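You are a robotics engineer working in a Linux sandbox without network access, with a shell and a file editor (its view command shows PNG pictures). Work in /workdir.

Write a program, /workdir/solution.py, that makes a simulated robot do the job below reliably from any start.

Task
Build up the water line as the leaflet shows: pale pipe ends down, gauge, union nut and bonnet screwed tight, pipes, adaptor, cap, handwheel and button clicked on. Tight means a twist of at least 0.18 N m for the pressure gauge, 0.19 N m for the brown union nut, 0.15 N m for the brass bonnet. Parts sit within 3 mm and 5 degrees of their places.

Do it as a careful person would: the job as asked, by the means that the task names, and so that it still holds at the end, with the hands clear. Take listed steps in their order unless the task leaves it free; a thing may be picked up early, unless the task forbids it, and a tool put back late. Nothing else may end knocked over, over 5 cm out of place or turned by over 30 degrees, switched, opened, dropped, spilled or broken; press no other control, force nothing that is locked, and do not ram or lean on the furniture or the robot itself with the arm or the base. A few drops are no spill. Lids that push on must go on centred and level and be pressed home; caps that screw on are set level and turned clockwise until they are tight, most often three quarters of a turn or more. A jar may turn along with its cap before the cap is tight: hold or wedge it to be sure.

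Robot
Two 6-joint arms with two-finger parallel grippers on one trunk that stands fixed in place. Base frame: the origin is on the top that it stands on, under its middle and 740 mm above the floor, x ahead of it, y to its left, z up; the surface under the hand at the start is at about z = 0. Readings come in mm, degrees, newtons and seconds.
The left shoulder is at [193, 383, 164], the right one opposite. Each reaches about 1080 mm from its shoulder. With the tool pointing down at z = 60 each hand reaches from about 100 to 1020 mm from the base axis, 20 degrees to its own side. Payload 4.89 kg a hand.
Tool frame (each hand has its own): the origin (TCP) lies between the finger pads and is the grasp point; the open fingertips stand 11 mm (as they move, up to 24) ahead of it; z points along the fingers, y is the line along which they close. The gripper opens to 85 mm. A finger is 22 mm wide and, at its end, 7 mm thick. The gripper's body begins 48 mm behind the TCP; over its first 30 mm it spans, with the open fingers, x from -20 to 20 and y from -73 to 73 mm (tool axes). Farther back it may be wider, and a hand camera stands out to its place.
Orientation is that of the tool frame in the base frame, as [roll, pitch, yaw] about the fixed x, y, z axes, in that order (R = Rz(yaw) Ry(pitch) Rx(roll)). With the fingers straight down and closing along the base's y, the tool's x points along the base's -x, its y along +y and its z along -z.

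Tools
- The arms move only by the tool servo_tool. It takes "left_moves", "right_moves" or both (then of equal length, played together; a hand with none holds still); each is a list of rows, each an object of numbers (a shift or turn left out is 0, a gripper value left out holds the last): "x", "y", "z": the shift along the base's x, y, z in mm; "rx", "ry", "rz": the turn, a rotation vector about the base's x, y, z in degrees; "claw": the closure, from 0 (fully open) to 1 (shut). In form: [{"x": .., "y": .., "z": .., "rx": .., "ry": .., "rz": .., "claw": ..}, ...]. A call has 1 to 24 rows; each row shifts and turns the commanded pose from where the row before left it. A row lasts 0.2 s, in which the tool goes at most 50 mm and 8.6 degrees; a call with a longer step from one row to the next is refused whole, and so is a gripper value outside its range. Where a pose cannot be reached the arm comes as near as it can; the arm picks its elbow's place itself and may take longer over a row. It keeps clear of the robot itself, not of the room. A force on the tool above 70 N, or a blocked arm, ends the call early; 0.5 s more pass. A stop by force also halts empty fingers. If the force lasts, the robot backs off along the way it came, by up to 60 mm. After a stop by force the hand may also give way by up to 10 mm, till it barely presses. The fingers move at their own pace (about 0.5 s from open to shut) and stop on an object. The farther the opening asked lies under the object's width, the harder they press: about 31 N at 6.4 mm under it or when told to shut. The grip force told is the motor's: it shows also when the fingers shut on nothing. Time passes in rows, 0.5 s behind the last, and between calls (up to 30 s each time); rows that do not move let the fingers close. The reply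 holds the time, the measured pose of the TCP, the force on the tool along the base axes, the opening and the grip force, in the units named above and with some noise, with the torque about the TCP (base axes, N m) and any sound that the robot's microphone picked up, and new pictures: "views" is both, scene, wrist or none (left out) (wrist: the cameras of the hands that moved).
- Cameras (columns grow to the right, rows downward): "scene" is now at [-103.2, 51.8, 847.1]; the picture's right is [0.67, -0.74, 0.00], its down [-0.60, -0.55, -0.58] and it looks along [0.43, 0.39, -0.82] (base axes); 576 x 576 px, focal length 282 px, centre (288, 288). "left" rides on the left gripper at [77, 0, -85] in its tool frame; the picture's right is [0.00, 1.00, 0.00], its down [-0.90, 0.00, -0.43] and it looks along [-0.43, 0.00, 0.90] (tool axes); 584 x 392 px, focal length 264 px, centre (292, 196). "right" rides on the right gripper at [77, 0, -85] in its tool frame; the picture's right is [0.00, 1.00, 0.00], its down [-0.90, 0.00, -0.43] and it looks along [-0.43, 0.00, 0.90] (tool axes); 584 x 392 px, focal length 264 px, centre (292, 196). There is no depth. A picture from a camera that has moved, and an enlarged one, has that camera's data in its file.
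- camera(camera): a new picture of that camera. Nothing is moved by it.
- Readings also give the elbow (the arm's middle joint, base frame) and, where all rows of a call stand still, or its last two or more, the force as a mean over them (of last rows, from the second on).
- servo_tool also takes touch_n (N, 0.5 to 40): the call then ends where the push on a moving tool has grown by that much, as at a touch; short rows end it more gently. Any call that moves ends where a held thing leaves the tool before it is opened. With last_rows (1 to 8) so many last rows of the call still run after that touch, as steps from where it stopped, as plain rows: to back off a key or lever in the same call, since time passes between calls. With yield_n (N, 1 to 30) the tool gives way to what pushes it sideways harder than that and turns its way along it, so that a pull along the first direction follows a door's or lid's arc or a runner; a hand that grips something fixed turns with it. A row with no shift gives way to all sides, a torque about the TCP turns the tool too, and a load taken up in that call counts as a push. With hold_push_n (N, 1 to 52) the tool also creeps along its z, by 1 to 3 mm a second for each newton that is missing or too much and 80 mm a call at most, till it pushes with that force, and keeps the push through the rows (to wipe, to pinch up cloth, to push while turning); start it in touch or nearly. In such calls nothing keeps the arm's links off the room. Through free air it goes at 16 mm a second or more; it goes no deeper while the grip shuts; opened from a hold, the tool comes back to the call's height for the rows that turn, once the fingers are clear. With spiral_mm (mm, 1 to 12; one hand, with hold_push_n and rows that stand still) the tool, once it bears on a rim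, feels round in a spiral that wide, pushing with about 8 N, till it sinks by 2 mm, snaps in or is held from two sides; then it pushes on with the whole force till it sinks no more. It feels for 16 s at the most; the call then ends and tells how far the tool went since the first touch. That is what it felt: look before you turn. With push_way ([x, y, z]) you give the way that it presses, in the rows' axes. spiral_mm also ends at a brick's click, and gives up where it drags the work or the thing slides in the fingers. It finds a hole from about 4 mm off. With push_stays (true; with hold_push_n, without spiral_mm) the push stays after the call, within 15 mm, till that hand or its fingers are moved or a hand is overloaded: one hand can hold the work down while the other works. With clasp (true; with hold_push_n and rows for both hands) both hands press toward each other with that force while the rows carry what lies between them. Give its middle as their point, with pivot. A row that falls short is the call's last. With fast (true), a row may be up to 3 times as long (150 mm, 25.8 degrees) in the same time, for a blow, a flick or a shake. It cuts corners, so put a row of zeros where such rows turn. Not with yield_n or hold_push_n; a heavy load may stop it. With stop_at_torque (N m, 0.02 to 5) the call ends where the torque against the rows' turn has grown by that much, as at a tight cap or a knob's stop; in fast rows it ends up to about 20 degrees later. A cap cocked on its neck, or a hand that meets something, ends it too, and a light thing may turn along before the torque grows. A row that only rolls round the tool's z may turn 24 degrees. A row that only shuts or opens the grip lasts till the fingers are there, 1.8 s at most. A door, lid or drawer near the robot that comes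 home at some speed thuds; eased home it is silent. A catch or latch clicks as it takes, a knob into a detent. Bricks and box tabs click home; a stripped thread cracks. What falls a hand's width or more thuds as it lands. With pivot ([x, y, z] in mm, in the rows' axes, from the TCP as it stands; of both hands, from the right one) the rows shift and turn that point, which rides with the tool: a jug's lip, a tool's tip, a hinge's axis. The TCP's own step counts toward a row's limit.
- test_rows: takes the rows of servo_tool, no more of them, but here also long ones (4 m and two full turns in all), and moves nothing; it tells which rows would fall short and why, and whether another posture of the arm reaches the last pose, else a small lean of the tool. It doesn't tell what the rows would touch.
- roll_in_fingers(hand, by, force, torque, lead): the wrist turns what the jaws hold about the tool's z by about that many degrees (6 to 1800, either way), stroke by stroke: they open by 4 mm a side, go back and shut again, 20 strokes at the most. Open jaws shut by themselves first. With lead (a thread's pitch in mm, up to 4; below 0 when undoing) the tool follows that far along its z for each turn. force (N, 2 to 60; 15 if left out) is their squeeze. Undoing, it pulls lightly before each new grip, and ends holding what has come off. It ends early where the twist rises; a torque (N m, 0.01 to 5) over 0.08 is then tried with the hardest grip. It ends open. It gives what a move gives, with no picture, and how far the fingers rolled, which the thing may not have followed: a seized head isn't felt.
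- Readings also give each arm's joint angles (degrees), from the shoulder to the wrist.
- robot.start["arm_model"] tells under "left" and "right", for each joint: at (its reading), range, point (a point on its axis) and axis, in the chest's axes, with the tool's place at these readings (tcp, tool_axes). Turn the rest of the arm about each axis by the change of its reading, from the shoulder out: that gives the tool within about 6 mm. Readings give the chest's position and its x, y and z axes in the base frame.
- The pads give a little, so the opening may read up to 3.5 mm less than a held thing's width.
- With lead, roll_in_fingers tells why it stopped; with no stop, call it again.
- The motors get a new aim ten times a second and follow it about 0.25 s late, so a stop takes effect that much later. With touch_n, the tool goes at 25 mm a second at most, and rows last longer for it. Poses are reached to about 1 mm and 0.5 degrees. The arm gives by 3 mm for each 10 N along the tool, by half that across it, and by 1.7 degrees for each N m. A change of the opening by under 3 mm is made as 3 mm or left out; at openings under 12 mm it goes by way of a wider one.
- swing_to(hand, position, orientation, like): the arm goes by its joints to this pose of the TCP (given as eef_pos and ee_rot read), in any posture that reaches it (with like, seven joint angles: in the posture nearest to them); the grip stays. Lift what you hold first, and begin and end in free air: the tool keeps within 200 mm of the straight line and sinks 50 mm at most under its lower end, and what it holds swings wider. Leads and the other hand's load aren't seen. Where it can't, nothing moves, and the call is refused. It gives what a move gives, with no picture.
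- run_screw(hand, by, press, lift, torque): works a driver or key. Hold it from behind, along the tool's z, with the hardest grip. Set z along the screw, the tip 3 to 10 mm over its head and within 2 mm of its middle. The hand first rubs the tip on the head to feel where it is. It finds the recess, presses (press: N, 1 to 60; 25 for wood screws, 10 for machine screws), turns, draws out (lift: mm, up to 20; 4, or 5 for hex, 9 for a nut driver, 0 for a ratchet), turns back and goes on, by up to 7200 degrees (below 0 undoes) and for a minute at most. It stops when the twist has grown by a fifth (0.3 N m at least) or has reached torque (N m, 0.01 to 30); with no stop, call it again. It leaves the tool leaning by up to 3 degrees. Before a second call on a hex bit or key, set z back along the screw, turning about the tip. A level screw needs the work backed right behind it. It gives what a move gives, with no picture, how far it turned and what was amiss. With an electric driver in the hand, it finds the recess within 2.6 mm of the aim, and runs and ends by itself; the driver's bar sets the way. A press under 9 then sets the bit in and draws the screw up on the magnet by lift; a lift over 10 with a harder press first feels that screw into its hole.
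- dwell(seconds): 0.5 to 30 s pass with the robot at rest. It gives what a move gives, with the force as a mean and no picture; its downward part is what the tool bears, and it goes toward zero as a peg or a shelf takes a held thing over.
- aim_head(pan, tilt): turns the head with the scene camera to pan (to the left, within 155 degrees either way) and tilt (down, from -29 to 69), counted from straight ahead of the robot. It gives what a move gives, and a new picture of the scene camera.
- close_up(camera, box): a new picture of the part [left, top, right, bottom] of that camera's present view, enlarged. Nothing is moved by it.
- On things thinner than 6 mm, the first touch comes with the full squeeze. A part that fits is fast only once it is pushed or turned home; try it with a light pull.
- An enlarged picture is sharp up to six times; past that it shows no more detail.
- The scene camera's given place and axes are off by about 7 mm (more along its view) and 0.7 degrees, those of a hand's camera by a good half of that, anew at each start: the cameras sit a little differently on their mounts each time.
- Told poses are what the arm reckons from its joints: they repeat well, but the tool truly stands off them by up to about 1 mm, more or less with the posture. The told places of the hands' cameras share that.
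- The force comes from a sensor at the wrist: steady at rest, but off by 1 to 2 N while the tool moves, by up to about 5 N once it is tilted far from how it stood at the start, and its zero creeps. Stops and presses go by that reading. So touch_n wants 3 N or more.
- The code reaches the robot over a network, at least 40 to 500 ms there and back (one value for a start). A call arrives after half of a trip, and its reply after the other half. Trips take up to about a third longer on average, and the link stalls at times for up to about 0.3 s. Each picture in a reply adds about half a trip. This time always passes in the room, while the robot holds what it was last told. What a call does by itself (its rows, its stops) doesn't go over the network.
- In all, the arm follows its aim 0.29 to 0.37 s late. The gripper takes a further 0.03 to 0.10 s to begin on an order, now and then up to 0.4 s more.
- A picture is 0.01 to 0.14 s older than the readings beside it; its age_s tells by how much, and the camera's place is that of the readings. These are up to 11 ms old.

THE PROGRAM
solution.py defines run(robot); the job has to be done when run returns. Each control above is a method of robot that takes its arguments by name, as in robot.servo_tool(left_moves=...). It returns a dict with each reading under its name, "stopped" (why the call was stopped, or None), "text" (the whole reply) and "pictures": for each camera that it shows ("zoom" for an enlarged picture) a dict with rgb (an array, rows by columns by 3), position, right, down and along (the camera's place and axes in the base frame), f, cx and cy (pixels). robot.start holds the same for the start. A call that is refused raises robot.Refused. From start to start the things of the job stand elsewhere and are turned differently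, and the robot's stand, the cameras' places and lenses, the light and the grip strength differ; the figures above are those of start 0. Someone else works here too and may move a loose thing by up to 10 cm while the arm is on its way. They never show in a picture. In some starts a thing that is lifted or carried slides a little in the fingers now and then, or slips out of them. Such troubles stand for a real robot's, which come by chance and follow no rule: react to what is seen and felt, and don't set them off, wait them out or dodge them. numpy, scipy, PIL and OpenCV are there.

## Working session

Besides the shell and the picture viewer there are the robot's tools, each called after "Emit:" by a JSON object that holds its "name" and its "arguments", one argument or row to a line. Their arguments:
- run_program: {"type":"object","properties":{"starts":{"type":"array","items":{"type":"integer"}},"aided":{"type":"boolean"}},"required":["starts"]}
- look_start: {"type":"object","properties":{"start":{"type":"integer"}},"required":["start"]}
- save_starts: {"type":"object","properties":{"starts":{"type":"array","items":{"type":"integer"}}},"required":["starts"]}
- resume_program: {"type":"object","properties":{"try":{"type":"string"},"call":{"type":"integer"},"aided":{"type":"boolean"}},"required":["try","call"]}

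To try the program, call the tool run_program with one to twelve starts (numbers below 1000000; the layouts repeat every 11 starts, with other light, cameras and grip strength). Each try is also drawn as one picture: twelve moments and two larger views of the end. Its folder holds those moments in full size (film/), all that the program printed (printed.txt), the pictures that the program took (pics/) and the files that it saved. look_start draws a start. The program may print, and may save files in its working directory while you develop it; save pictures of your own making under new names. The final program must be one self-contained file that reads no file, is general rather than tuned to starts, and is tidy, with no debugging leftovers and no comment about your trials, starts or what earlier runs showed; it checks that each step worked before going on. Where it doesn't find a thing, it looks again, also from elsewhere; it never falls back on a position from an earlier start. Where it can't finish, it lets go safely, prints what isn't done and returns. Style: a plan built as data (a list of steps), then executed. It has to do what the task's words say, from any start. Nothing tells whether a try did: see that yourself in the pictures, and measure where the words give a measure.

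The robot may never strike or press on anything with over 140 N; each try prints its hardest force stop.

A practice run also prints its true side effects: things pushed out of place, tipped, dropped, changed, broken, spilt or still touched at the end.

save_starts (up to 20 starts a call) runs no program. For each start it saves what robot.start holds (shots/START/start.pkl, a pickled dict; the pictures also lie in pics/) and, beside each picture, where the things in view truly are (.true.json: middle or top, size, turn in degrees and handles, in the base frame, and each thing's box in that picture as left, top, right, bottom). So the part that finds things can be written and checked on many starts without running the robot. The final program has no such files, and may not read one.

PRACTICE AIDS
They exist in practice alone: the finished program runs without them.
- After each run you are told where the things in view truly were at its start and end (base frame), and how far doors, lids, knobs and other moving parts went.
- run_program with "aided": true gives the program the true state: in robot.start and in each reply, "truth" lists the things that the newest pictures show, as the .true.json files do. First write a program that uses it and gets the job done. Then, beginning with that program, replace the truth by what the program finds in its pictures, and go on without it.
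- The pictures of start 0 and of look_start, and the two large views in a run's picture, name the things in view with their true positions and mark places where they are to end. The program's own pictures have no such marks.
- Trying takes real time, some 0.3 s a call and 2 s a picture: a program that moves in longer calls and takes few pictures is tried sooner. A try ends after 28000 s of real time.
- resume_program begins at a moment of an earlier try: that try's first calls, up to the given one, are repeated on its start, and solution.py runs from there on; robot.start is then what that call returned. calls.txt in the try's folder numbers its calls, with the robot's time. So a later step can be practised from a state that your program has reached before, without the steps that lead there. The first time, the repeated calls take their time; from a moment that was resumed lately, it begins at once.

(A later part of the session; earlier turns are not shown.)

Emit:
{"name": "run_program", "arguments": {
  "starts": [5],
  "aided": true
}}

```text
start 5: the program crashed; ended at 107 s after 69 calls; force stops 0; side effects: none; picture: runs/008_start5/film.png
truly, at the start (base frame, mm): orange strainer washer middle [475.0, 490.0, 8.0], turned 168.0 degrees; black union gasket middle [403.0, 503.0, 6.0], turned -70.0 degrees; brown union tail middle [344.0, 634.0, 18.0], turned -17.0 degrees; brass jumper middle [407.0, 274.0, 15.0], turned 95.0 degrees; chrome cover dome middle [219.0, 141.0, 12.0], turned -123.0 degrees; long brown pipe middle [298.0, 744.0, 13.0], turned 79.0 degrees; blue adaptor middle [465.0, 640.0, 17.0], turned 85.0 degrees; brass bonnet middle [518.0, 125.0, 13.0], turned 47.0 degrees; brown union nut middle [263.0, 529.0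, 12.0], turned 106.0 degrees; pressure gauge middle [152.0, 650.0, 23.0], turned -35.0 degrees; short brown pipe middle [467.0, 354.0, 13.0], turned -153.0 degrees; red handwheel middle [271.0, 381.0, 11.0], turned -10.0 degrees; white test cap middle [232.0, 636.0, 13.0], turned -93.0 degrees; blue index button middle [293.0, 160.0, 7.0], turned -154.0 degrees; red cement tile middle [440.0, -5.0, 8.0], turned -85.0 degrees; blue cement tile middle [355.0, -5.0, 8.0], turned 94.0 degrees
truly, at the end (base frame, mm): orange strainer washer middle [475.0, 490.0, 8.0], turned 168.0 degrees; black union gasket middle [403.0, 501.0, 6.0], turned -73.0 degrees; brown union tail middle [344.0, 634.0, 18.0], turned -17.0 degrees; brass jumper middle [339.0, 331.0, 69.0], turned 110.0 degrees; chrome cover dome middle [219.0, 141.0, 12.0], turned -123.0 degrees; long brown pipe middle [298.0, 744.0, 13.0], turned 79.0 degrees; blue adaptor middle [465.0, 640.0, 17.0], turned 85.0 degrees; brass bonnet middle [518.0, 125.0, 13.0], turned 47.0 degrees; brown union nut middle [263.0, 529.0, 12.0], turned 106.0 degrees; pressure gauge middle [152.0, 650.0, 23.0], turned -35.0 degrees; short brown pipe middle [467.0, 354.0, 13.0], turned -153.0 degrees; red handwheel middle [271.0, 381.0, 11.0], turned -10.0 degrees; white test cap middle [232.0, 636.0, 13.0], turned -93.0 degrees; blue index button middle [293.0, 160.0, 7.0], turned -154.0 degrees; leaflet middle [617.0, 435.0, 133.0], turned -91.0 degrees; leaflet middle [614.0, -280.0, 133.0], turned -90.0 degrees
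cal [-3.09  3.03  1.45  0.24 -0.09 -0.01  0.16  0.17  0.43  0.01] 0.1
brass jumper grasp 345 2.1
 measured brass jumper [0.63 0.34 0.43] 0.76
 grip 5.7 39.0 [-0.1 -0.3  1.1] [-0.1  0.7 -0.1 -0.1 -0.2  0.4]
 in hand brass jumper [-0.34 -0.05 -0.16] [-0.9 -0.7  0. ] 0.95
 place 15 2.0
   lower t 56.7 P [340.  329.4  54.9] F [-0.2  0.   1.1] M [ 0.   -0.05  0.01] w 5.7 stopped in row 22 (left hand): the force on the tool changed by as muc []
   open t 57.7 P [338.7 330.4 100. ] F [-0.2 -0.2  0.9] M [ 0.02 -0.04  0.01] w 15.9  []
 CHECK brass jumper [ -1.76 -94.85  54.02] lean 0.6 0.94 truth ([339.0, 331.0, 69.0], [54.0, 83.0], 0, 110.0)
black union gasket grasp 180 12.1
 measured black union gasket [-0.08 -0.26  0.43] 0.97
 grip 33.6 1.3 [-0.3  0.3  0.8] [ 0.4 -0.7  0.3 -0.1 -0.   0.3]
 in hand black union gasket [-3.66  0.09 -0.55] [-0.2  0.   0. ] 0.45
 place 0 1.7
   lower t 90.1 P [340.6 424.1  64.9] F [-0.2 -0.1  0.7] M [ 0.01 -0.05  0.01] w 32.7  []
   open t 91.2 P [341.  423.4  95.1] F [0.1 0.  0.8] M [ 0.   -0.02  0.  ] w 45.9  []
 CHECK black union gasket [-0.18 -0.77 62.36] lean 5.9 0.43 truth ([403.0, 501.0, 6.0], [0.0, 11.0], 0, -73.0)
long brown pipe grasp 0.0 inf
Traceback (most recent call last):
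  File "solution.py", line 937, in run
    s.stand(LONG_PIPE,45,25,(300,720))
    ~~~~~~~^^^^^^^^^^^^^^^^^^^^^^^^^^^
  File "solution.py", line 898, in stand
    held,seen=s.pick(part,G,width)
              ~~~~~~^^^^^^^^^^^^^^
  File "solution.py", line 878, in pick
    if not np.isfinite(c[i]): raise Trouble('no grasp')
                              ^^^^^^^^^^^^^^^^^^^^^^^^^
<run_path>.Trouble: no grasp
```

```bash
cd /workdir; ls; wc -l src/*.py dev/*.py; ls runs
```

```text
dev
lst.py
pics
runs
shots
solution.py
src
start0
    89 src/10_head.py
   105 src/20_shape.py
    93 src/30_data.py
   121 src/40_arm.py
   145 src/50_view.py
   157 src/60_plan.py
   102 src/70_hand.py
    27 dev/cal0.py
    10 dev/draw.py
    19 dev/e1.py
    27 dev/e2.py
    30 dev/e3.py
    18 dev/e4.py
    44 dev/fitself.py
    31 dev/fitself2.py
    22 dev/grid.py
    73 dev/kin0.py
   812 dev/lib.py
    12 dev/mont.py
    14 dev/shapes.py
    38 dev/v0.py
   113 dev/x0.py
    15 dev/x1.py
  2117 total
002_start1
003_start1
004_start5
005_start5
006_start5
007_start5
008_start5
```

```bash
cd /workdir; cat src/10_head.py src/20_shape.py src/30_data.py
```

```text
"""Builds up the water line of the leaflet with the arm that stands nearest to its manifold.

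Every part is a solid of revolution. Its outline serves to find it in the hand camera's pictures, to measure
its pose (on the bench, in the fingers and on the line), to choose grips and to keep the arm clear of it.
Lengths are in mm and angles in degrees. A pose is a 4 x 4 matrix; a part's origin is the middle of the end
that goes down, and its z runs along its axis.
"""
import heapq
from dataclasses import dataclass
from functools import cached_property

import cv2
import numpy as np
from scipy import ndimage
from scipy.optimize import least_squares
from scipy.spatial import ConvexHull
from scipy.spatial.transform import Rotation

UP = np.array([0.0, 0.0, 1.0])


class Trouble(Exception):
    """An attempt went wrong; the step looks again and starts over."""


# ---------------------------------------------------------------- poses

def pose(shift=(0, 0, 0), turn=(0, 0, 0)):
    """The pose with this position and this rotation vector."""
    result = np.eye(4)
    result[:3, :3] = Rotation.from_rotvec(turn, degrees=True).as_matrix()
    result[:3, 3] = shift
    return result


def spin(angle):
    return pose(turn=(0, 0, angle))


def pitch(angle):
    return pose(turn=(0, angle, 0))


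def along(length):
    return pose((0, 0, length))


def invert(frame):
    return np.linalg.inv(frame)


def apply(frame, points):
    return np.asarray(points, float) @ frame[:3, :3].T + frame[:3, 3]


def difference(start, end):
    """Shift and rotation vector, in base axes, that lead from one pose to another."""
    turn = Rotation.from_matrix(end[:3, :3] @ start[:3, :3].T).as_rotvec(degrees=True)
    return np.r_[end[:3, 3] - start[:3, 3], turn]


def lean(frame):
    """Angle between a pose's z and the vertical."""
    return float(np.degrees(np.arccos(np.clip(frame[2, 2], -1, 1))))


def norm(vectors):
    return np.linalg.norm(vectors, axis=-1)


def unit(vectors):
    return vectors / np.maximum(norm(vectors), 1e-9)[..., None]


def dot(a, b):
    return np.sum(a * b, axis=-1)


def lattice(*axes):
    """All combinations of the given coordinates, one a row."""
    return np.stack(np.meshgrid(*axes, indexing="ij"), -1).reshape(-1, len(axes)).astype(float)


def segment_distance(points, start, end):
    way = end - start
    share = np.clip(dot(points - start, way) / dot(way, way), 0, 1)
    return norm(points - start - share[..., None] * way)


# ---------------------------------------------------------------- shapes

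MATERIALS = ("bench", "brown", "pale", "blue", "brass", "red", "orange", "black", "white", "steel", "wood")


class Shape:
    """A solid of revolution, from its outline: (radius, height, material up to the next corner), anticlockwise."""

    CELL = 0.2

    def __init__(self, *outline):
        self.corners = np.array([corner[:2] for corner in outline], float)
        self.materials = [MATERIALS.index(corner[2]) for corner in outline]
        self.radius, self.height = self.corners.max(0)
        self.middle = np.array([0, 0, self.height / 2])
        self.reach = float(norm(self.corners - [0, self.height / 2]).max())
        self.faces = [(a, b) for a, b in zip(self.corners, np.roll(self.corners, -1, 0)) if a[0] + b[0] > 0]

    @cached_property
    def section(self):
        """Material of each cell of the half section, 0 for air."""
        pixels = np.rint(self.corners / self.CELL + [0, 1]).astype(np.int32)
        size = pixels.max(0)[::-1] + 2
        solid = cv2.fillPoly(np.zeros(size, np.uint8), [pixels], 1)
        skin = np.zeros(size, np.uint8)
        for a, b, material in zip(pixels, np.roll(pixels, -1, 0), self.materials):
            if a[0] + b[0] > 0:
                cv2.line(skin, a.tolist(), b.tolist(), material)
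        nearest = ndimage.distance_transform_edt(skin == 0, return_distances=False, return_indices=True)
        return skin[tuple(nearest)] * solid

    @cached_property
    def core(self):
        """The half section less a thin skin, so that a surface does not hide itself."""
        return cv2.erode((self.section > 0).astype(np.uint8), np.ones((3, 3), np.uint8))

    def _look_up(self, table, points):
        row = np.clip(points[..., 2] / self.CELL + 1.5, 0, table.shape[0] - 1).astype(int)
        column = np.minimum(np.hypot(points[..., 0], points[..., 1]) / self.CELL + 0.5, table.shape[1] - 1)
        return table[row, column.astype(int)]

    def cast(self, eye, rays):
        """The material that each ray from the eye meets first, 0 for none."""
        depth = dot(self.middle - eye, rays)[:, None] + np.arange(-self.reach, self.reach, 0.8)
        met = self._look_up(self.section, eye + depth[..., None] * rays[:, None])
        return met[np.arange(len(met)), (met > 0).argmax(1)]

    def hides(self, eye, points):
        steps = np.arange(0.7, 2 * self.reach, 0.7)[:, None]
        return self._look_up(self.core, points[:, None] + steps * unit(eye - points)[:, None]).any(1)

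    def edges(self, eye):
        """Points and directions of the rims and flanks that show as edges from the eye."""
        points, directions = [], []
        for radius, height in self.corners[self.corners[:, 0] > 0]:
            angle = np.linspace(0, 2 * np.pi, int(24 + 2 * radius), endpoint=False)
            points.append(np.c_[radius * np.cos(angle), radius * np.sin(angle), np.full_like(angle, height)])
            directions.append(np.c_[-np.sin(angle), np.cos(angle), 0 * angle])
        for start, end in self.faces:
            widening, rise = end - start
            grazing = (rise * start[0] + widening * (eye[2] - start[1])) / (rise * np.hypot(*eye[:2]) + 1e-9)
            if rise > 2 and abs(grazing) < 1:
                radius, height = np.linspace(start, end, int(rise / 1.5) + 3)[1:-1].T
                for angle in np.arctan2(eye[1], eye[0]) + np.array([-1, 1]) * np.arccos(grazing):
                    points.append(np.c_[radius * np.cos(angle), radius * np.sin(angle), height])
                    way = unit(np.array([widening * np.cos(angle), widening * np.sin(angle), rise]))
                    directions.append(np.tile(way, (len(radius), 1)))
        points, directions = np.concatenate(points), np.concatenate(directions)
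        seen = ~self.hides(eye, points)
        return points[seen], directions[seen]

    def skin(self, spacing):
        """Points all over the surface."""
        rings = np.concatenate([np.linspace(a, b, int(norm(b - a) / spacing) + 2)[:-1] for a, b in self.faces])
        points = []
        for radius, height in rings:
            angle = np.linspace(0, 2 * np.pi, int(2 * np.pi * radius / spacing) + 1, endpoint=False)
            points.append(np.c_[radius * np.cos(angle), radius * np.sin(angle), np.full_like(angle, height)])
        return np.concatenate(points)

    def lowest(self, frame):
        """Height of the lowest point in this pose."""
        sine = np.hypot(frame[0, 2], frame[1, 2])
        return float(frame[2, 3] + np.min(self.corners[:, 1] * frame[2, 2] - self.corners[:, 0] * sine))

    def resting(self, place, heading, leaning, level=0.0):
        """The pose on a level surface, with the middle over this place and the axis leaning to this heading."""
        frame = spin(heading) @ pitch(leaning) @ pose(-self.middle)
        return pose((place[0], place[1], level - self.lowest(frame))) @ frame

    @cached_property
    def rests(self):
        """The leans at which the shape can lie still: the faces of its hull that its weight falls on."""
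        row, column = np.nonzero(self.section)
        weight = np.array([0, np.average((row - 1) * self.CELL, weights=column)])
        both = np.r_[self.corners, self.corners * [-1, 1]]
        hull = both[ConvexHull(both).vertices]
        leans = []
        for start, end in zip(hull, np.roll(hull, -1, 0)):
            length, way = norm(end - start), unit(end - start)
            if way[1] > -1e-6 and length > 3 and -1 < dot(weight - start, way) < length + 1:
                leans.append(float(np.degrees(np.arctan2(abs(way[1]), way[0]))))
        return sorted(leans)


# ---------------------------------------------------------------- the kit

@dataclass(frozen=True, eq=False)
class Part:
    name: str
    shape: Shape
    bands: tuple          # where fingers may hold it: (lowest height, highest height, width); the first is for fitting
    tips: float           # the fingertips' height on the part when it is held from above for fitting
    squeeze: float = 85   # how far under its width the jaws are told to shut

    @cached_property
    def skin(self):
        return self.shape.skin(1.4)


def pipe(name, length, tips):
    outline = Shape((11, 0, "pale"), (12.5, 2, "pale"), (12.5, 20, "brown"), (12.5, length - 1, "brown"),
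                    (11, length, "brown"))
    return Part(name, outline, ((2, length - 1, 25),), tips)


LONG_PIPE = pipe("long brown pipe", 85, tips=62)
SHORT_PIPE = pipe("short brown pipe", 52, tips=30)
ADAPTOR = Part("blue adaptor", Shape(
    (12.8, 0, "blue"), (17, 0, "blue"), (17, 30, "blue"), (10.2, 30, "brass"), (10.2, 43, "brass"),
    (6, 43, "brass"), (6, 18, "blue"), (12.8, 18, "blue")), ((0, 30, 34),), tips=10)
STRAINER = Part("orange strainer washer", Shape(
    (0, 0, "steel"), (5.3, 0, "steel"), (5.3, 12, "orange"), (9.25, 12, "orange"), (9.25, 16, "orange"),
    (4, 16, "orange"), (4, 12, "black"), (0, 12, "black")), ((12, 16, 18.5),), tips=11, squeeze=3)
GAUGE = Part("pressure gauge", Shape(
    (10.5, 0, "brass"), (15, 0, "brass"), (15, 17, "brass"), (6.5, 17, "brass"), (6.5, 24, "black"),
    (24, 24, "black"), (26, 26, "black"), (26, 41.5, "steel"), (26.5, 45, "steel"), (24.3, 46, "white"),
    (0, 46, "white"), (0, 14, "brass"), (10.5, 14, "brass")), ((26, 46, 52.5),), tips=27)
GASKET = Part("black union gasket", Shape(
    (9, 0, "black"), (11.8, 0, "black"), (11.8, 7, "black"), (18, 7, "black"), (18, 11, "black"),
    (9, 11, "black")), ((7, 11, 36),), tips=6, squeeze=3)
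TAIL = Part("brown union tail", Shape(
    (6, 0, "brown"), (8.5, 0, "brown"), (8.5, 5, "brown"), (18.5, 5, "brown"), (18.5, 10, "brown"),
    (16, 10, "brown"), (15.8, 35, "brown"), (12.75, 35, "brown"), (12.75, 17, "brown"), (6, 17, "brown")),
    ((11, 35, 31.5), (5, 10, 37)), tips=16)
NUT = Part("brown union nut", Shape(
    (20, 0, "brown"), (26.2, 0, "brown"), (26.2, 21, "brown"), (24.5, 23, "brown"), (16.5, 23, "brown"),
    (16.5, 19, "brown"), (20, 19, "brown")), ((0, 21, 53),), tips=5)
CAP = Part("white test cap", Shape(
    (12.8, 0, "white"), (16.4, 0, "white"), (16.4, 23, "white"), (14.4, 26, "white"), (0, 26, "white"),
    (0, 20, "white"), (12.8, 20, "white")), ((0, 23, 32.5),), tips=7)
JUMPER = Part("brass jumper", Shape(
    (0, 0, "red"), (9, 0, "red"), (9, 3, "brass"), (9, 5, "brass"), (3, 5, "brass"), (3, 29, "brass"),
    (0, 29, "brass")), ((6, 29, 6), (0, 5, 18)), tips=20)
BONNET = Part("brass bonnet", Shape(
    (5, 0, "brass"), (10, 0, "brass"), (10, 8, "brass"), (13.5, 8, "brass"), (13.5, 22, "brass"),
    (4.5, 22, "brass"), (4.5, 57, "brass"), (0, 57, "brass"), (0, 20, "brass"), (5, 20, "brass")),
    ((8, 22, 31), (24, 57, 9)), tips=11)
DOME = Part("chrome cover dome", Shape(
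    (24, 0, "steel"), (26, 0, "steel"), (25.8, 10, "steel"), (23, 19, "steel"), (17, 22.5, "steel"),
    (5.3, 23, "steel"), (5.3, 20, "steel"), (17, 19, "steel"), (24, 14, "steel")), ((0, 11, 52),), tips=2.5)
HANDWHEEL = Part("red handwheel", Shape(
    (4.7, 0, "red"), (9, 0, "red"), (9, 9, "red"), (22.6, 9, "red"), (22.6, 20, "red"), (20.8, 22, "red"),
    (5.3, 22, "red"), (5.3, 16, "red"), (0, 16, "red"), (0, 13, "red"), (4.7, 13, "red")),
    ((9, 21, 46),), tips=6)
BUTTON = Part("blue index button", Shape(
    (0, 0, "blue"), (5, 0, "blue"), (5, 5, "blue"), (8.5, 5, "blue"), (8.5, 12, "blue"), (7, 13.5, "blue"),
    (0, 13.5, "blue")), ((5, 12, 17),), tips=6)

PARTS = (LONG_PIPE, SHORT_PIPE, ADAPTOR, STRAINER, GAUGE, GASKET, TAIL, NUT, CAP, JUMPER, BONNET, DOME,
         HANDWHEEL, BUTTON)


@dataclass(frozen=True, eq=False)
class Port:
    """An upright opening of the manifold, whose origin is on the bench under its middle and whose y runs along it."""
    offset: float
    outer: float
    inner: float

    RIM = 70.2

    @cached_property
    def shape(self):
        return Shape((self.inner, 0, "brown"), (self.outer, 0, "brown"), (self.outer, self.RIM, "brown"),
                     (self.inner, self.RIM, "brown"))

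    def edges(self, eye):
        points, directions = self.shape.edges(eye)
        rim = points[:, 2] == self.RIM
        return points[rim], directions[rim]


VALVE, UNION, TEE = PORTS = Port(-95, 14.6, 10.65), Port(0, 19.1, 12.25), Port(95, 16.3, 12.8)
BOARD = (40, 140, 20)      # half width, half length and height of the manifold's board
RUN = (17, 136, 56)        # the same of the pipe run on it
```

```bash
cd /workdir; cat src/40_arm.py src/50_view.py
```

```text
# ---------------------------------------------------------------- the arm

CAMERA = np.array([77.0, 0.0, -85.0])      # in the tool frame
FINGERS_DOWN = pitch(180)


def fingertips(opening):
    """How far the fingertips stand ahead of the TCP."""
    return float(np.sqrt(57 ** 2 - (opening / 2 - 4.5) ** 2) - 31.5)


def balls(points, radius):
    return np.c_[points, np.full(len(points), radius)]


def pad_points(opening):
    """Points on the two fingers, in the tool frame."""
    half, tip = opening / 2, fingertips(opening)
    pad = lattice(np.linspace(-11, 11, 7), half + np.array([0, 3.5, 7]), tip - np.array([0, 8, 20, 36]))
    back = lattice([-8, -3, 3, 8], [half + 13], tip - np.array([6, 16, 28]))
    finger = np.r_[pad, back]
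    return np.r_[finger, finger * [1, -1, 1]]


def hand_balls(opening):
    """Balls (x, y, z, radius) that fill the hand behind the fingers, with its camera, in the tool frame."""
    half, tip = opening / 2, fingertips(opening)
    links = np.array([[0, half + 12, tip - 42], [0, half + 17, tip - 52], [0, 0.7 * half + 27, 0.5 * tip - 66],
                      [0, 0.45 * half + 37, -80], [0, half / 2 + 6, tip - 58], [0, 20, -62], [0, 0, -62]])
    links = np.r_[links + [7, 0, 0], links - [7, 0, 0]]
    return np.r_[balls(np.r_[links, links * [1, -1, 1]], 14),
                 balls(lattice([0], [0], [-110, -140, -175, -210, -242, -265]), 46),
                 balls(lattice([68, 88], [-12, 12], [-97, -115]), 19),
                 balls(lattice([-43], [-10, 10], [-94, -120]), 19)]


class Arm:
    """Kinematics of one six-joint arm. Joint values come as rows of six; the left arm mirrors the right one."""

    UPPER, FORE, OFFSET, WRIST, TOOL = 425.0, 392.0, 134.0, 100.0, 242.0
    LOW, HIGH = np.array([-165, -80, 12, -60, 18, -171]), np.array([165, 100, 162, 265, 162, 171])
    MAST = np.array([[-65.0, 0, 0], [-90.0, 0, 600]])

    def __init__(self, side, start):
        self.shoulder = np.array(start["chest position"]) + start["arm_model"][side]["point"][0]
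        self.mirror = np.array([1, 1 if side == "right" else -1, 1])

    def _links(self, joints):
        pan, lift, elbow, bend, swing, roll = np.radians(joints).T[..., None]
        ahead = np.c_[np.cos(pan), np.sin(pan), 0 * pan]
        aside = np.cross(UP, ahead)
        dip = lift + elbow - bend
        link = ahead * np.cos(dip) - UP * np.sin(dip)
        z = aside * np.cos(swing) - (UP * np.cos(dip) + ahead * np.sin(dip)) * np.sin(swing)
        x = -link * np.cos(roll) - np.cross(z, link) * np.sin(roll)
        upper = self.UPPER * (ahead * np.sin(lift) + UP * np.cos(lift))
        fore = self.FORE * (ahead * np.sin(lift + elbow) + UP * np.cos(lift + elbow))
        return [vector * self.mirror for vector in (aside, upper, fore, link, x, z)]

    def tool(self, joints):
        """The tool's pose for each row of joint values."""
        aside, upper, fore, link, x, z = self._links(joints)
        tcp = self.shoulder + upper + fore + self.OFFSET * aside + self.WRIST * link + self.TOOL * z
        frames = np.tile(np.eye(4), (len(joints), 1, 1))
        frames[:, :3] = np.stack([x, np.cross(z, x), z, tcp], -1)
        return frames

    def joints(self, frames):
        """Joint values for each tool pose, elbow up; a row of NaN where it is out of reach."""
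        frames = np.asarray(frames)
        x, z = frames[:, :3, 0] * self.mirror, frames[:, :3, 2] * self.mirror
        centre = (frames[:, :3, 3] - self.shoulder) * self.mirror - self.TOOL * z
        with np.errstate(invalid="ignore"):
            span = np.hypot(centre[:, 0], centre[:, 1])
            pan = np.arctan2(centre[:, 1], centre[:, 0]) - np.arcsin(self.OFFSET / span)
            ahead = np.c_[np.cos(pan), np.sin(pan), 0 * pan]
            swing = np.arccos(dot(z, np.cross(UP, ahead)))
            dip = np.arctan2(-dot(z, ahead), -z[:, 2])
            link = ahead * np.cos(dip)[:, None] - UP * np.sin(dip)[:, None]
            out, up = dot(centre - self.WRIST * link, ahead), centre[:, 2] - self.WRIST * link[:, 2]
            elbow = np.arccos((out ** 2 + up ** 2 - self.UPPER ** 2 - self.FORE ** 2) / (2 * self.UPPER * self.FORE))
            lift = np.arctan2(out, up) - np.arctan2(self.FORE * np.sin(elbow), self.UPPER + self.FORE * np.cos(elbow))
            roll = np.arctan2(-dot(x, np.cross(z, link)), -dot(x, link))
            joints = np.degrees(np.c_[pan, lift, elbow, lift + elbow - dip, swing, roll])
            joints[~((joints > self.LOW) & (joints < self.HIGH)).all(1) | (span < self.OFFSET + 20)] = np.nan
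        return joints

    def link_balls(self, joints):
        """Centres of balls of 52 mm radius that fill the forearm and the wrist."""
        aside, upper, fore, link = self._links(joints)[:4]
        shares = [(0.4, 0, 0), (0.6, 0, 0), (0.8, 0, 0), (1, -10, 0), (1, 60, 0), (1, 134, -20), (1, 134, 40)]
        return np.stack([self.shoulder + upper + a * fore + b * aside + c * link for a, b, c in shares], 1)

    def covers(self, joints, points):
        """Which of the points (one list for each row of joint values) lie in the base, shoulder or upper arm."""
        aside, upper = (vector[:, None] for vector in self._links(joints)[:2])
        root = self.shoulder + 138 * aside
        return (segment_distance(points, self.shoulder * [1, 1, 0], self.shoulder) < 78) \
            | (segment_distance(points, self.shoulder, root) < 72) | (segment_distance(points, root, root + upper) < 72)

    def self_gap(self, joints, opening):
        """How much nearer the controller lets the arm come to the robot's own body."""
        aside, upper, fore, link, x, z = (vector[:, None] for vector in self._links(joints))
        wrist = self.shoulder + upper + fore + self.OFFSET * aside
        hand = np.array([[0, opening / 2 + 2, 2, 25], [0, -opening / 2 - 2, 2, 25], [84, 0, -102, 23],
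                         [0, opening / 5 + 33, -53, 37], [0, -opening / 5 - 33, -53, 37], [0, 0, -150, 47],
                         [0, 0, -215, 47], [0, 0, -280, 47], [-43, 0, -110, 21]])
        centres = wrist + self.WRIST * link + hand[:, :1] * x + hand[:, 1:2] * np.cross(z, x) \
            + (self.TOOL + hand[:, 2:3]) * z
        centres = np.concatenate([centres, wrist + np.array([[13], [94]]) * link], 1)
        radii = np.r_[hand[:, 3], 75, 75]
        root = self.shoulder + 136 * aside
        body = np.minimum(segment_distance(centres, root, root + upper) - 78.5,
                          segment_distance(centres, self.shoulder * [1, 1, 0], self.shoulder) - 89)
        body = np.minimum(body, segment_distance(centres, *self.MAST) - 50) - radii
        forearm = segment_distance(centres[:, :5], self.shoulder + upper, self.shoulder + upper + fore) - 50 - radii[:5]
        elbow = self.shoulder + upper + np.array([[0], [70], [140]]) * aside
        mast = segment_distance(np.concatenate([elbow, elbow[:, 2:] - 0.3 * upper], 1), *self.MAST) - 90
        return np.concatenate([body, forearm, mast], 1).min(1)


# ---------------------------------------------------------------- pictures

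class View:
    """A picture of the hand camera, with the camera's pose and the fingers that stand in front of it."""

    def __init__(self, picture, mount, tool, opening):
        self.rgb = picture["rgb"]
        self.size = np.array(self.rgb.shape[1::-1])
        self.focal, self.centre = picture["f"], np.array([picture["cx"], picture["cy"]]) - 0.5
        axes = Rotation.from_matrix(np.column_stack([picture["right"], picture["down"], picture["along"]]))
        self.told = pose(picture["position"], axes.as_rotvec(degrees=True))
        self.tool, self.opening = tool, opening
        self.remount(mount)

    def remount(self, mount):
        """Corrects the told pose by the way the camera truly sits on the hand."""
        self.frame = self.told @ mount
        self.eye = self.frame[:3, 3]

    @cached_property
    def smooth(self):
        return cv2.GaussianBlur(self.rgb.astype(np.float32), (0, 0), 0.9)

    def project(self, points):
        local = (points - self.eye) @ self.frame[:3, :3]
        return self.centre + self.focal * local[..., :2] / np.maximum(local[..., 2:], 1)

    def rays(self, pixels):
        return unit(np.c_[(pixels - self.centre) / self.focal, np.ones(len(pixels))]) @ self.frame[:3, :3].T

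    def scale(self, points):
        """Pixels to the millimetre at these points."""
        return self.focal / np.maximum((points - self.eye) @ self.frame[:3, 2], 1)

    def within(self, pixels):
        return ((pixels > 2) & (pixels < self.size - 3)).all(-1)

    @staticmethod
    def sample(image, pixels):
        pixels = pixels.astype(np.float32)
        return cv2.remap(image, pixels[..., 0], pixels[..., 1], cv2.INTER_LINEAR, borderMode=cv2.BORDER_REPLICATE)

    def behind_fingers(self, points):
        """Which points the fingers and their links hide, or nearly."""
        half, tip = self.opening / 2, fingertips(self.opening)
        to_tool = invert(self.tool)
        eye, points = apply(to_tool, self.eye), apply(to_tool, points)
        hidden = np.zeros(len(points), bool)
        for box in ([(-12, half - 1, tip - 45), (12, half + 14, tip + 1)],
                    [(-21, half - 6, -90), (21, half + 36, tip - 38)], [(-24, -1, -90), (24, 45, -46)]):
            for side in (1, -1):
                with np.errstate(divide="ignore", invalid="ignore"):
                    cuts = (np.array(box)[:, None] * [1, side, 1] - eye) / (points - eye)
                enter, leave = cuts.min(0).max(1), cuts.max(0).min(1)
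                hidden |= (enter < leave) & (enter < 1)
        return hidden

    def across(self, points, directions):
        """Where edges should lie in the picture, and their normals there."""
        pixels = self.project(points)
        way = unit(self.project(points + 0.05 * directions) - pixels)
        return pixels, np.c_[way[:, 1], -way[:, 0]]

    def contrast(self, pixels, normals, length):
        """The change of colour along each normal, at every pixel up to this length either way."""
        line = pixels[:, None] + np.arange(-length - 1, length + 2)[:, None] * normals[:, None]
        beside = 1.5 * np.c_[-normals[:, 1], normals[:, 0]][:, None]
        colours = sum(self.sample(self.smooth, line + side * beside) for side in (-1, 0, 1)) / 3
        return norm(colours[:, 2:] - colours[:, :-2]) / 2

    def best_shift(self, points, directions, distance):
        """The shift in the picture, by up to this distance, that lays the edges on the most contrast."""
        pixels, normals = self.across(points, directions)
        reach = int(distance * self.scale(points.mean(0))) + 1
        contrast = self.contrast(pixels, normals, reach + 1)
        stride = 1 + reach // 30
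        merit = ndimage.maximum_filter1d(contrast / (contrast + 6), stride, axis=1)
        shifts = lattice(*[np.arange(-reach, reach + 1, stride)] * 2)
        shifts = shifts[norm(shifts) <= reach]
        places = np.rint(shifts @ normals.T).astype(int) + reach + 1
        return shifts[merit[np.arange(len(points)), places].mean(1).argmax()]

    def match(self, points, directions, distance, shift=0):
        """The strongest nearby edge for each model point: its pixel, its normal and a weight (0 for none)."""
        pixels, normals = self.across(points, directions)
        reach = max(2, int(distance * self.scale(points.mean(0)) + 0.5))
        contrast = self.contrast(pixels + shift, normals, reach + 1)
        steps, middle = np.arange(-reach, reach + 1), contrast[:, 1:-1]
        peaks = middle * (middle >= contrast[:, :-2]) * (middle >= contrast[:, 2:]) * np.exp(-(steps / reach) ** 2)
        best = peaks.argmax(1)
        before, peak, after = (contrast[np.arange(len(points)), best + k] for k in range(3))
        offset = steps[best] + np.clip(0.5 * (before - after) / np.minimum(before - 2 * peak + after, -1e-6), -1, 1)
        found = pixels + shift + offset[:, None] * normals
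        return found, normals, (peaks.max(1) > 1.2) * self.within(found) * peak / (peak + 4)

    def misfit(self, points, found, normals, weights):
        """Weighted distances, in mm at the points, between model points and their matched edges."""
        return dot(self.project(points) - found, normals) * weights / self.scale(points)


def visible_edges(model, frame, view, others=()):
    """The model's edges, in its own frame, that neither the fingers nor the other (shape, pose) pairs hide."""
    points, directions = model.edges(apply(invert(frame), view.eye))
    placed = apply(frame, points)
    seen = view.within(view.project(placed)) & ~view.behind_fingers(placed)
    for shape, other in others:
        seen &= ~shape.hides(apply(invert(other), view.eye), apply(invert(other), placed))
    return points[seen], directions[seen]


def fit(model, views, place, spread, search, others=()):
    """Lays a model's edges on those in the views.

    place turns a list of values into the model's pose; spread tells how far each value may well lie from zero,
    and search how far off the edges may be at first. Gives the pose and the share of edges that were found.
    """
    values, spread = np.zeros(len(spread)), np.array(spread, float)
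    support = 0.0
    for stage, distance in enumerate((1.5, 1.5, 1.0, 0.7, 0.6)):
        frame, matches = place(values), []
        for view in views:
            points, directions = visible_edges(model, frame, view, others)
            if len(points) >= 12:
                edges = apply(frame, points), directions @ frame[:3, :3].T
                shift = view.best_shift(*edges, search) if stage == 0 and search else 0
                matches.append((view, points, view.match(*edges, distance, shift)))
        if not matches:
            return frame, 0.0

        def misfits(trial):
            moved = place(trial)
            return np.concatenate([view.misfit(apply(moved, points), *match) for view, points, match in matches])

        softness = distance / 3

        def residuals(trial):
            misfit = misfits(trial)
            return np.r_[misfit / (1 + (misfit / softness) ** 2) ** 0.25, 0.4 * trial / spread]

        values = least_squares(residuals, values, x_scale=spread, max_nfev=12).x
        weights = np.concatenate([match[2] for _, _, match in matches])
        support = float(np.mean((weights > 0) & (np.abs(misfits(values)) < 0.4 * weights)))
    return place(values), support
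```

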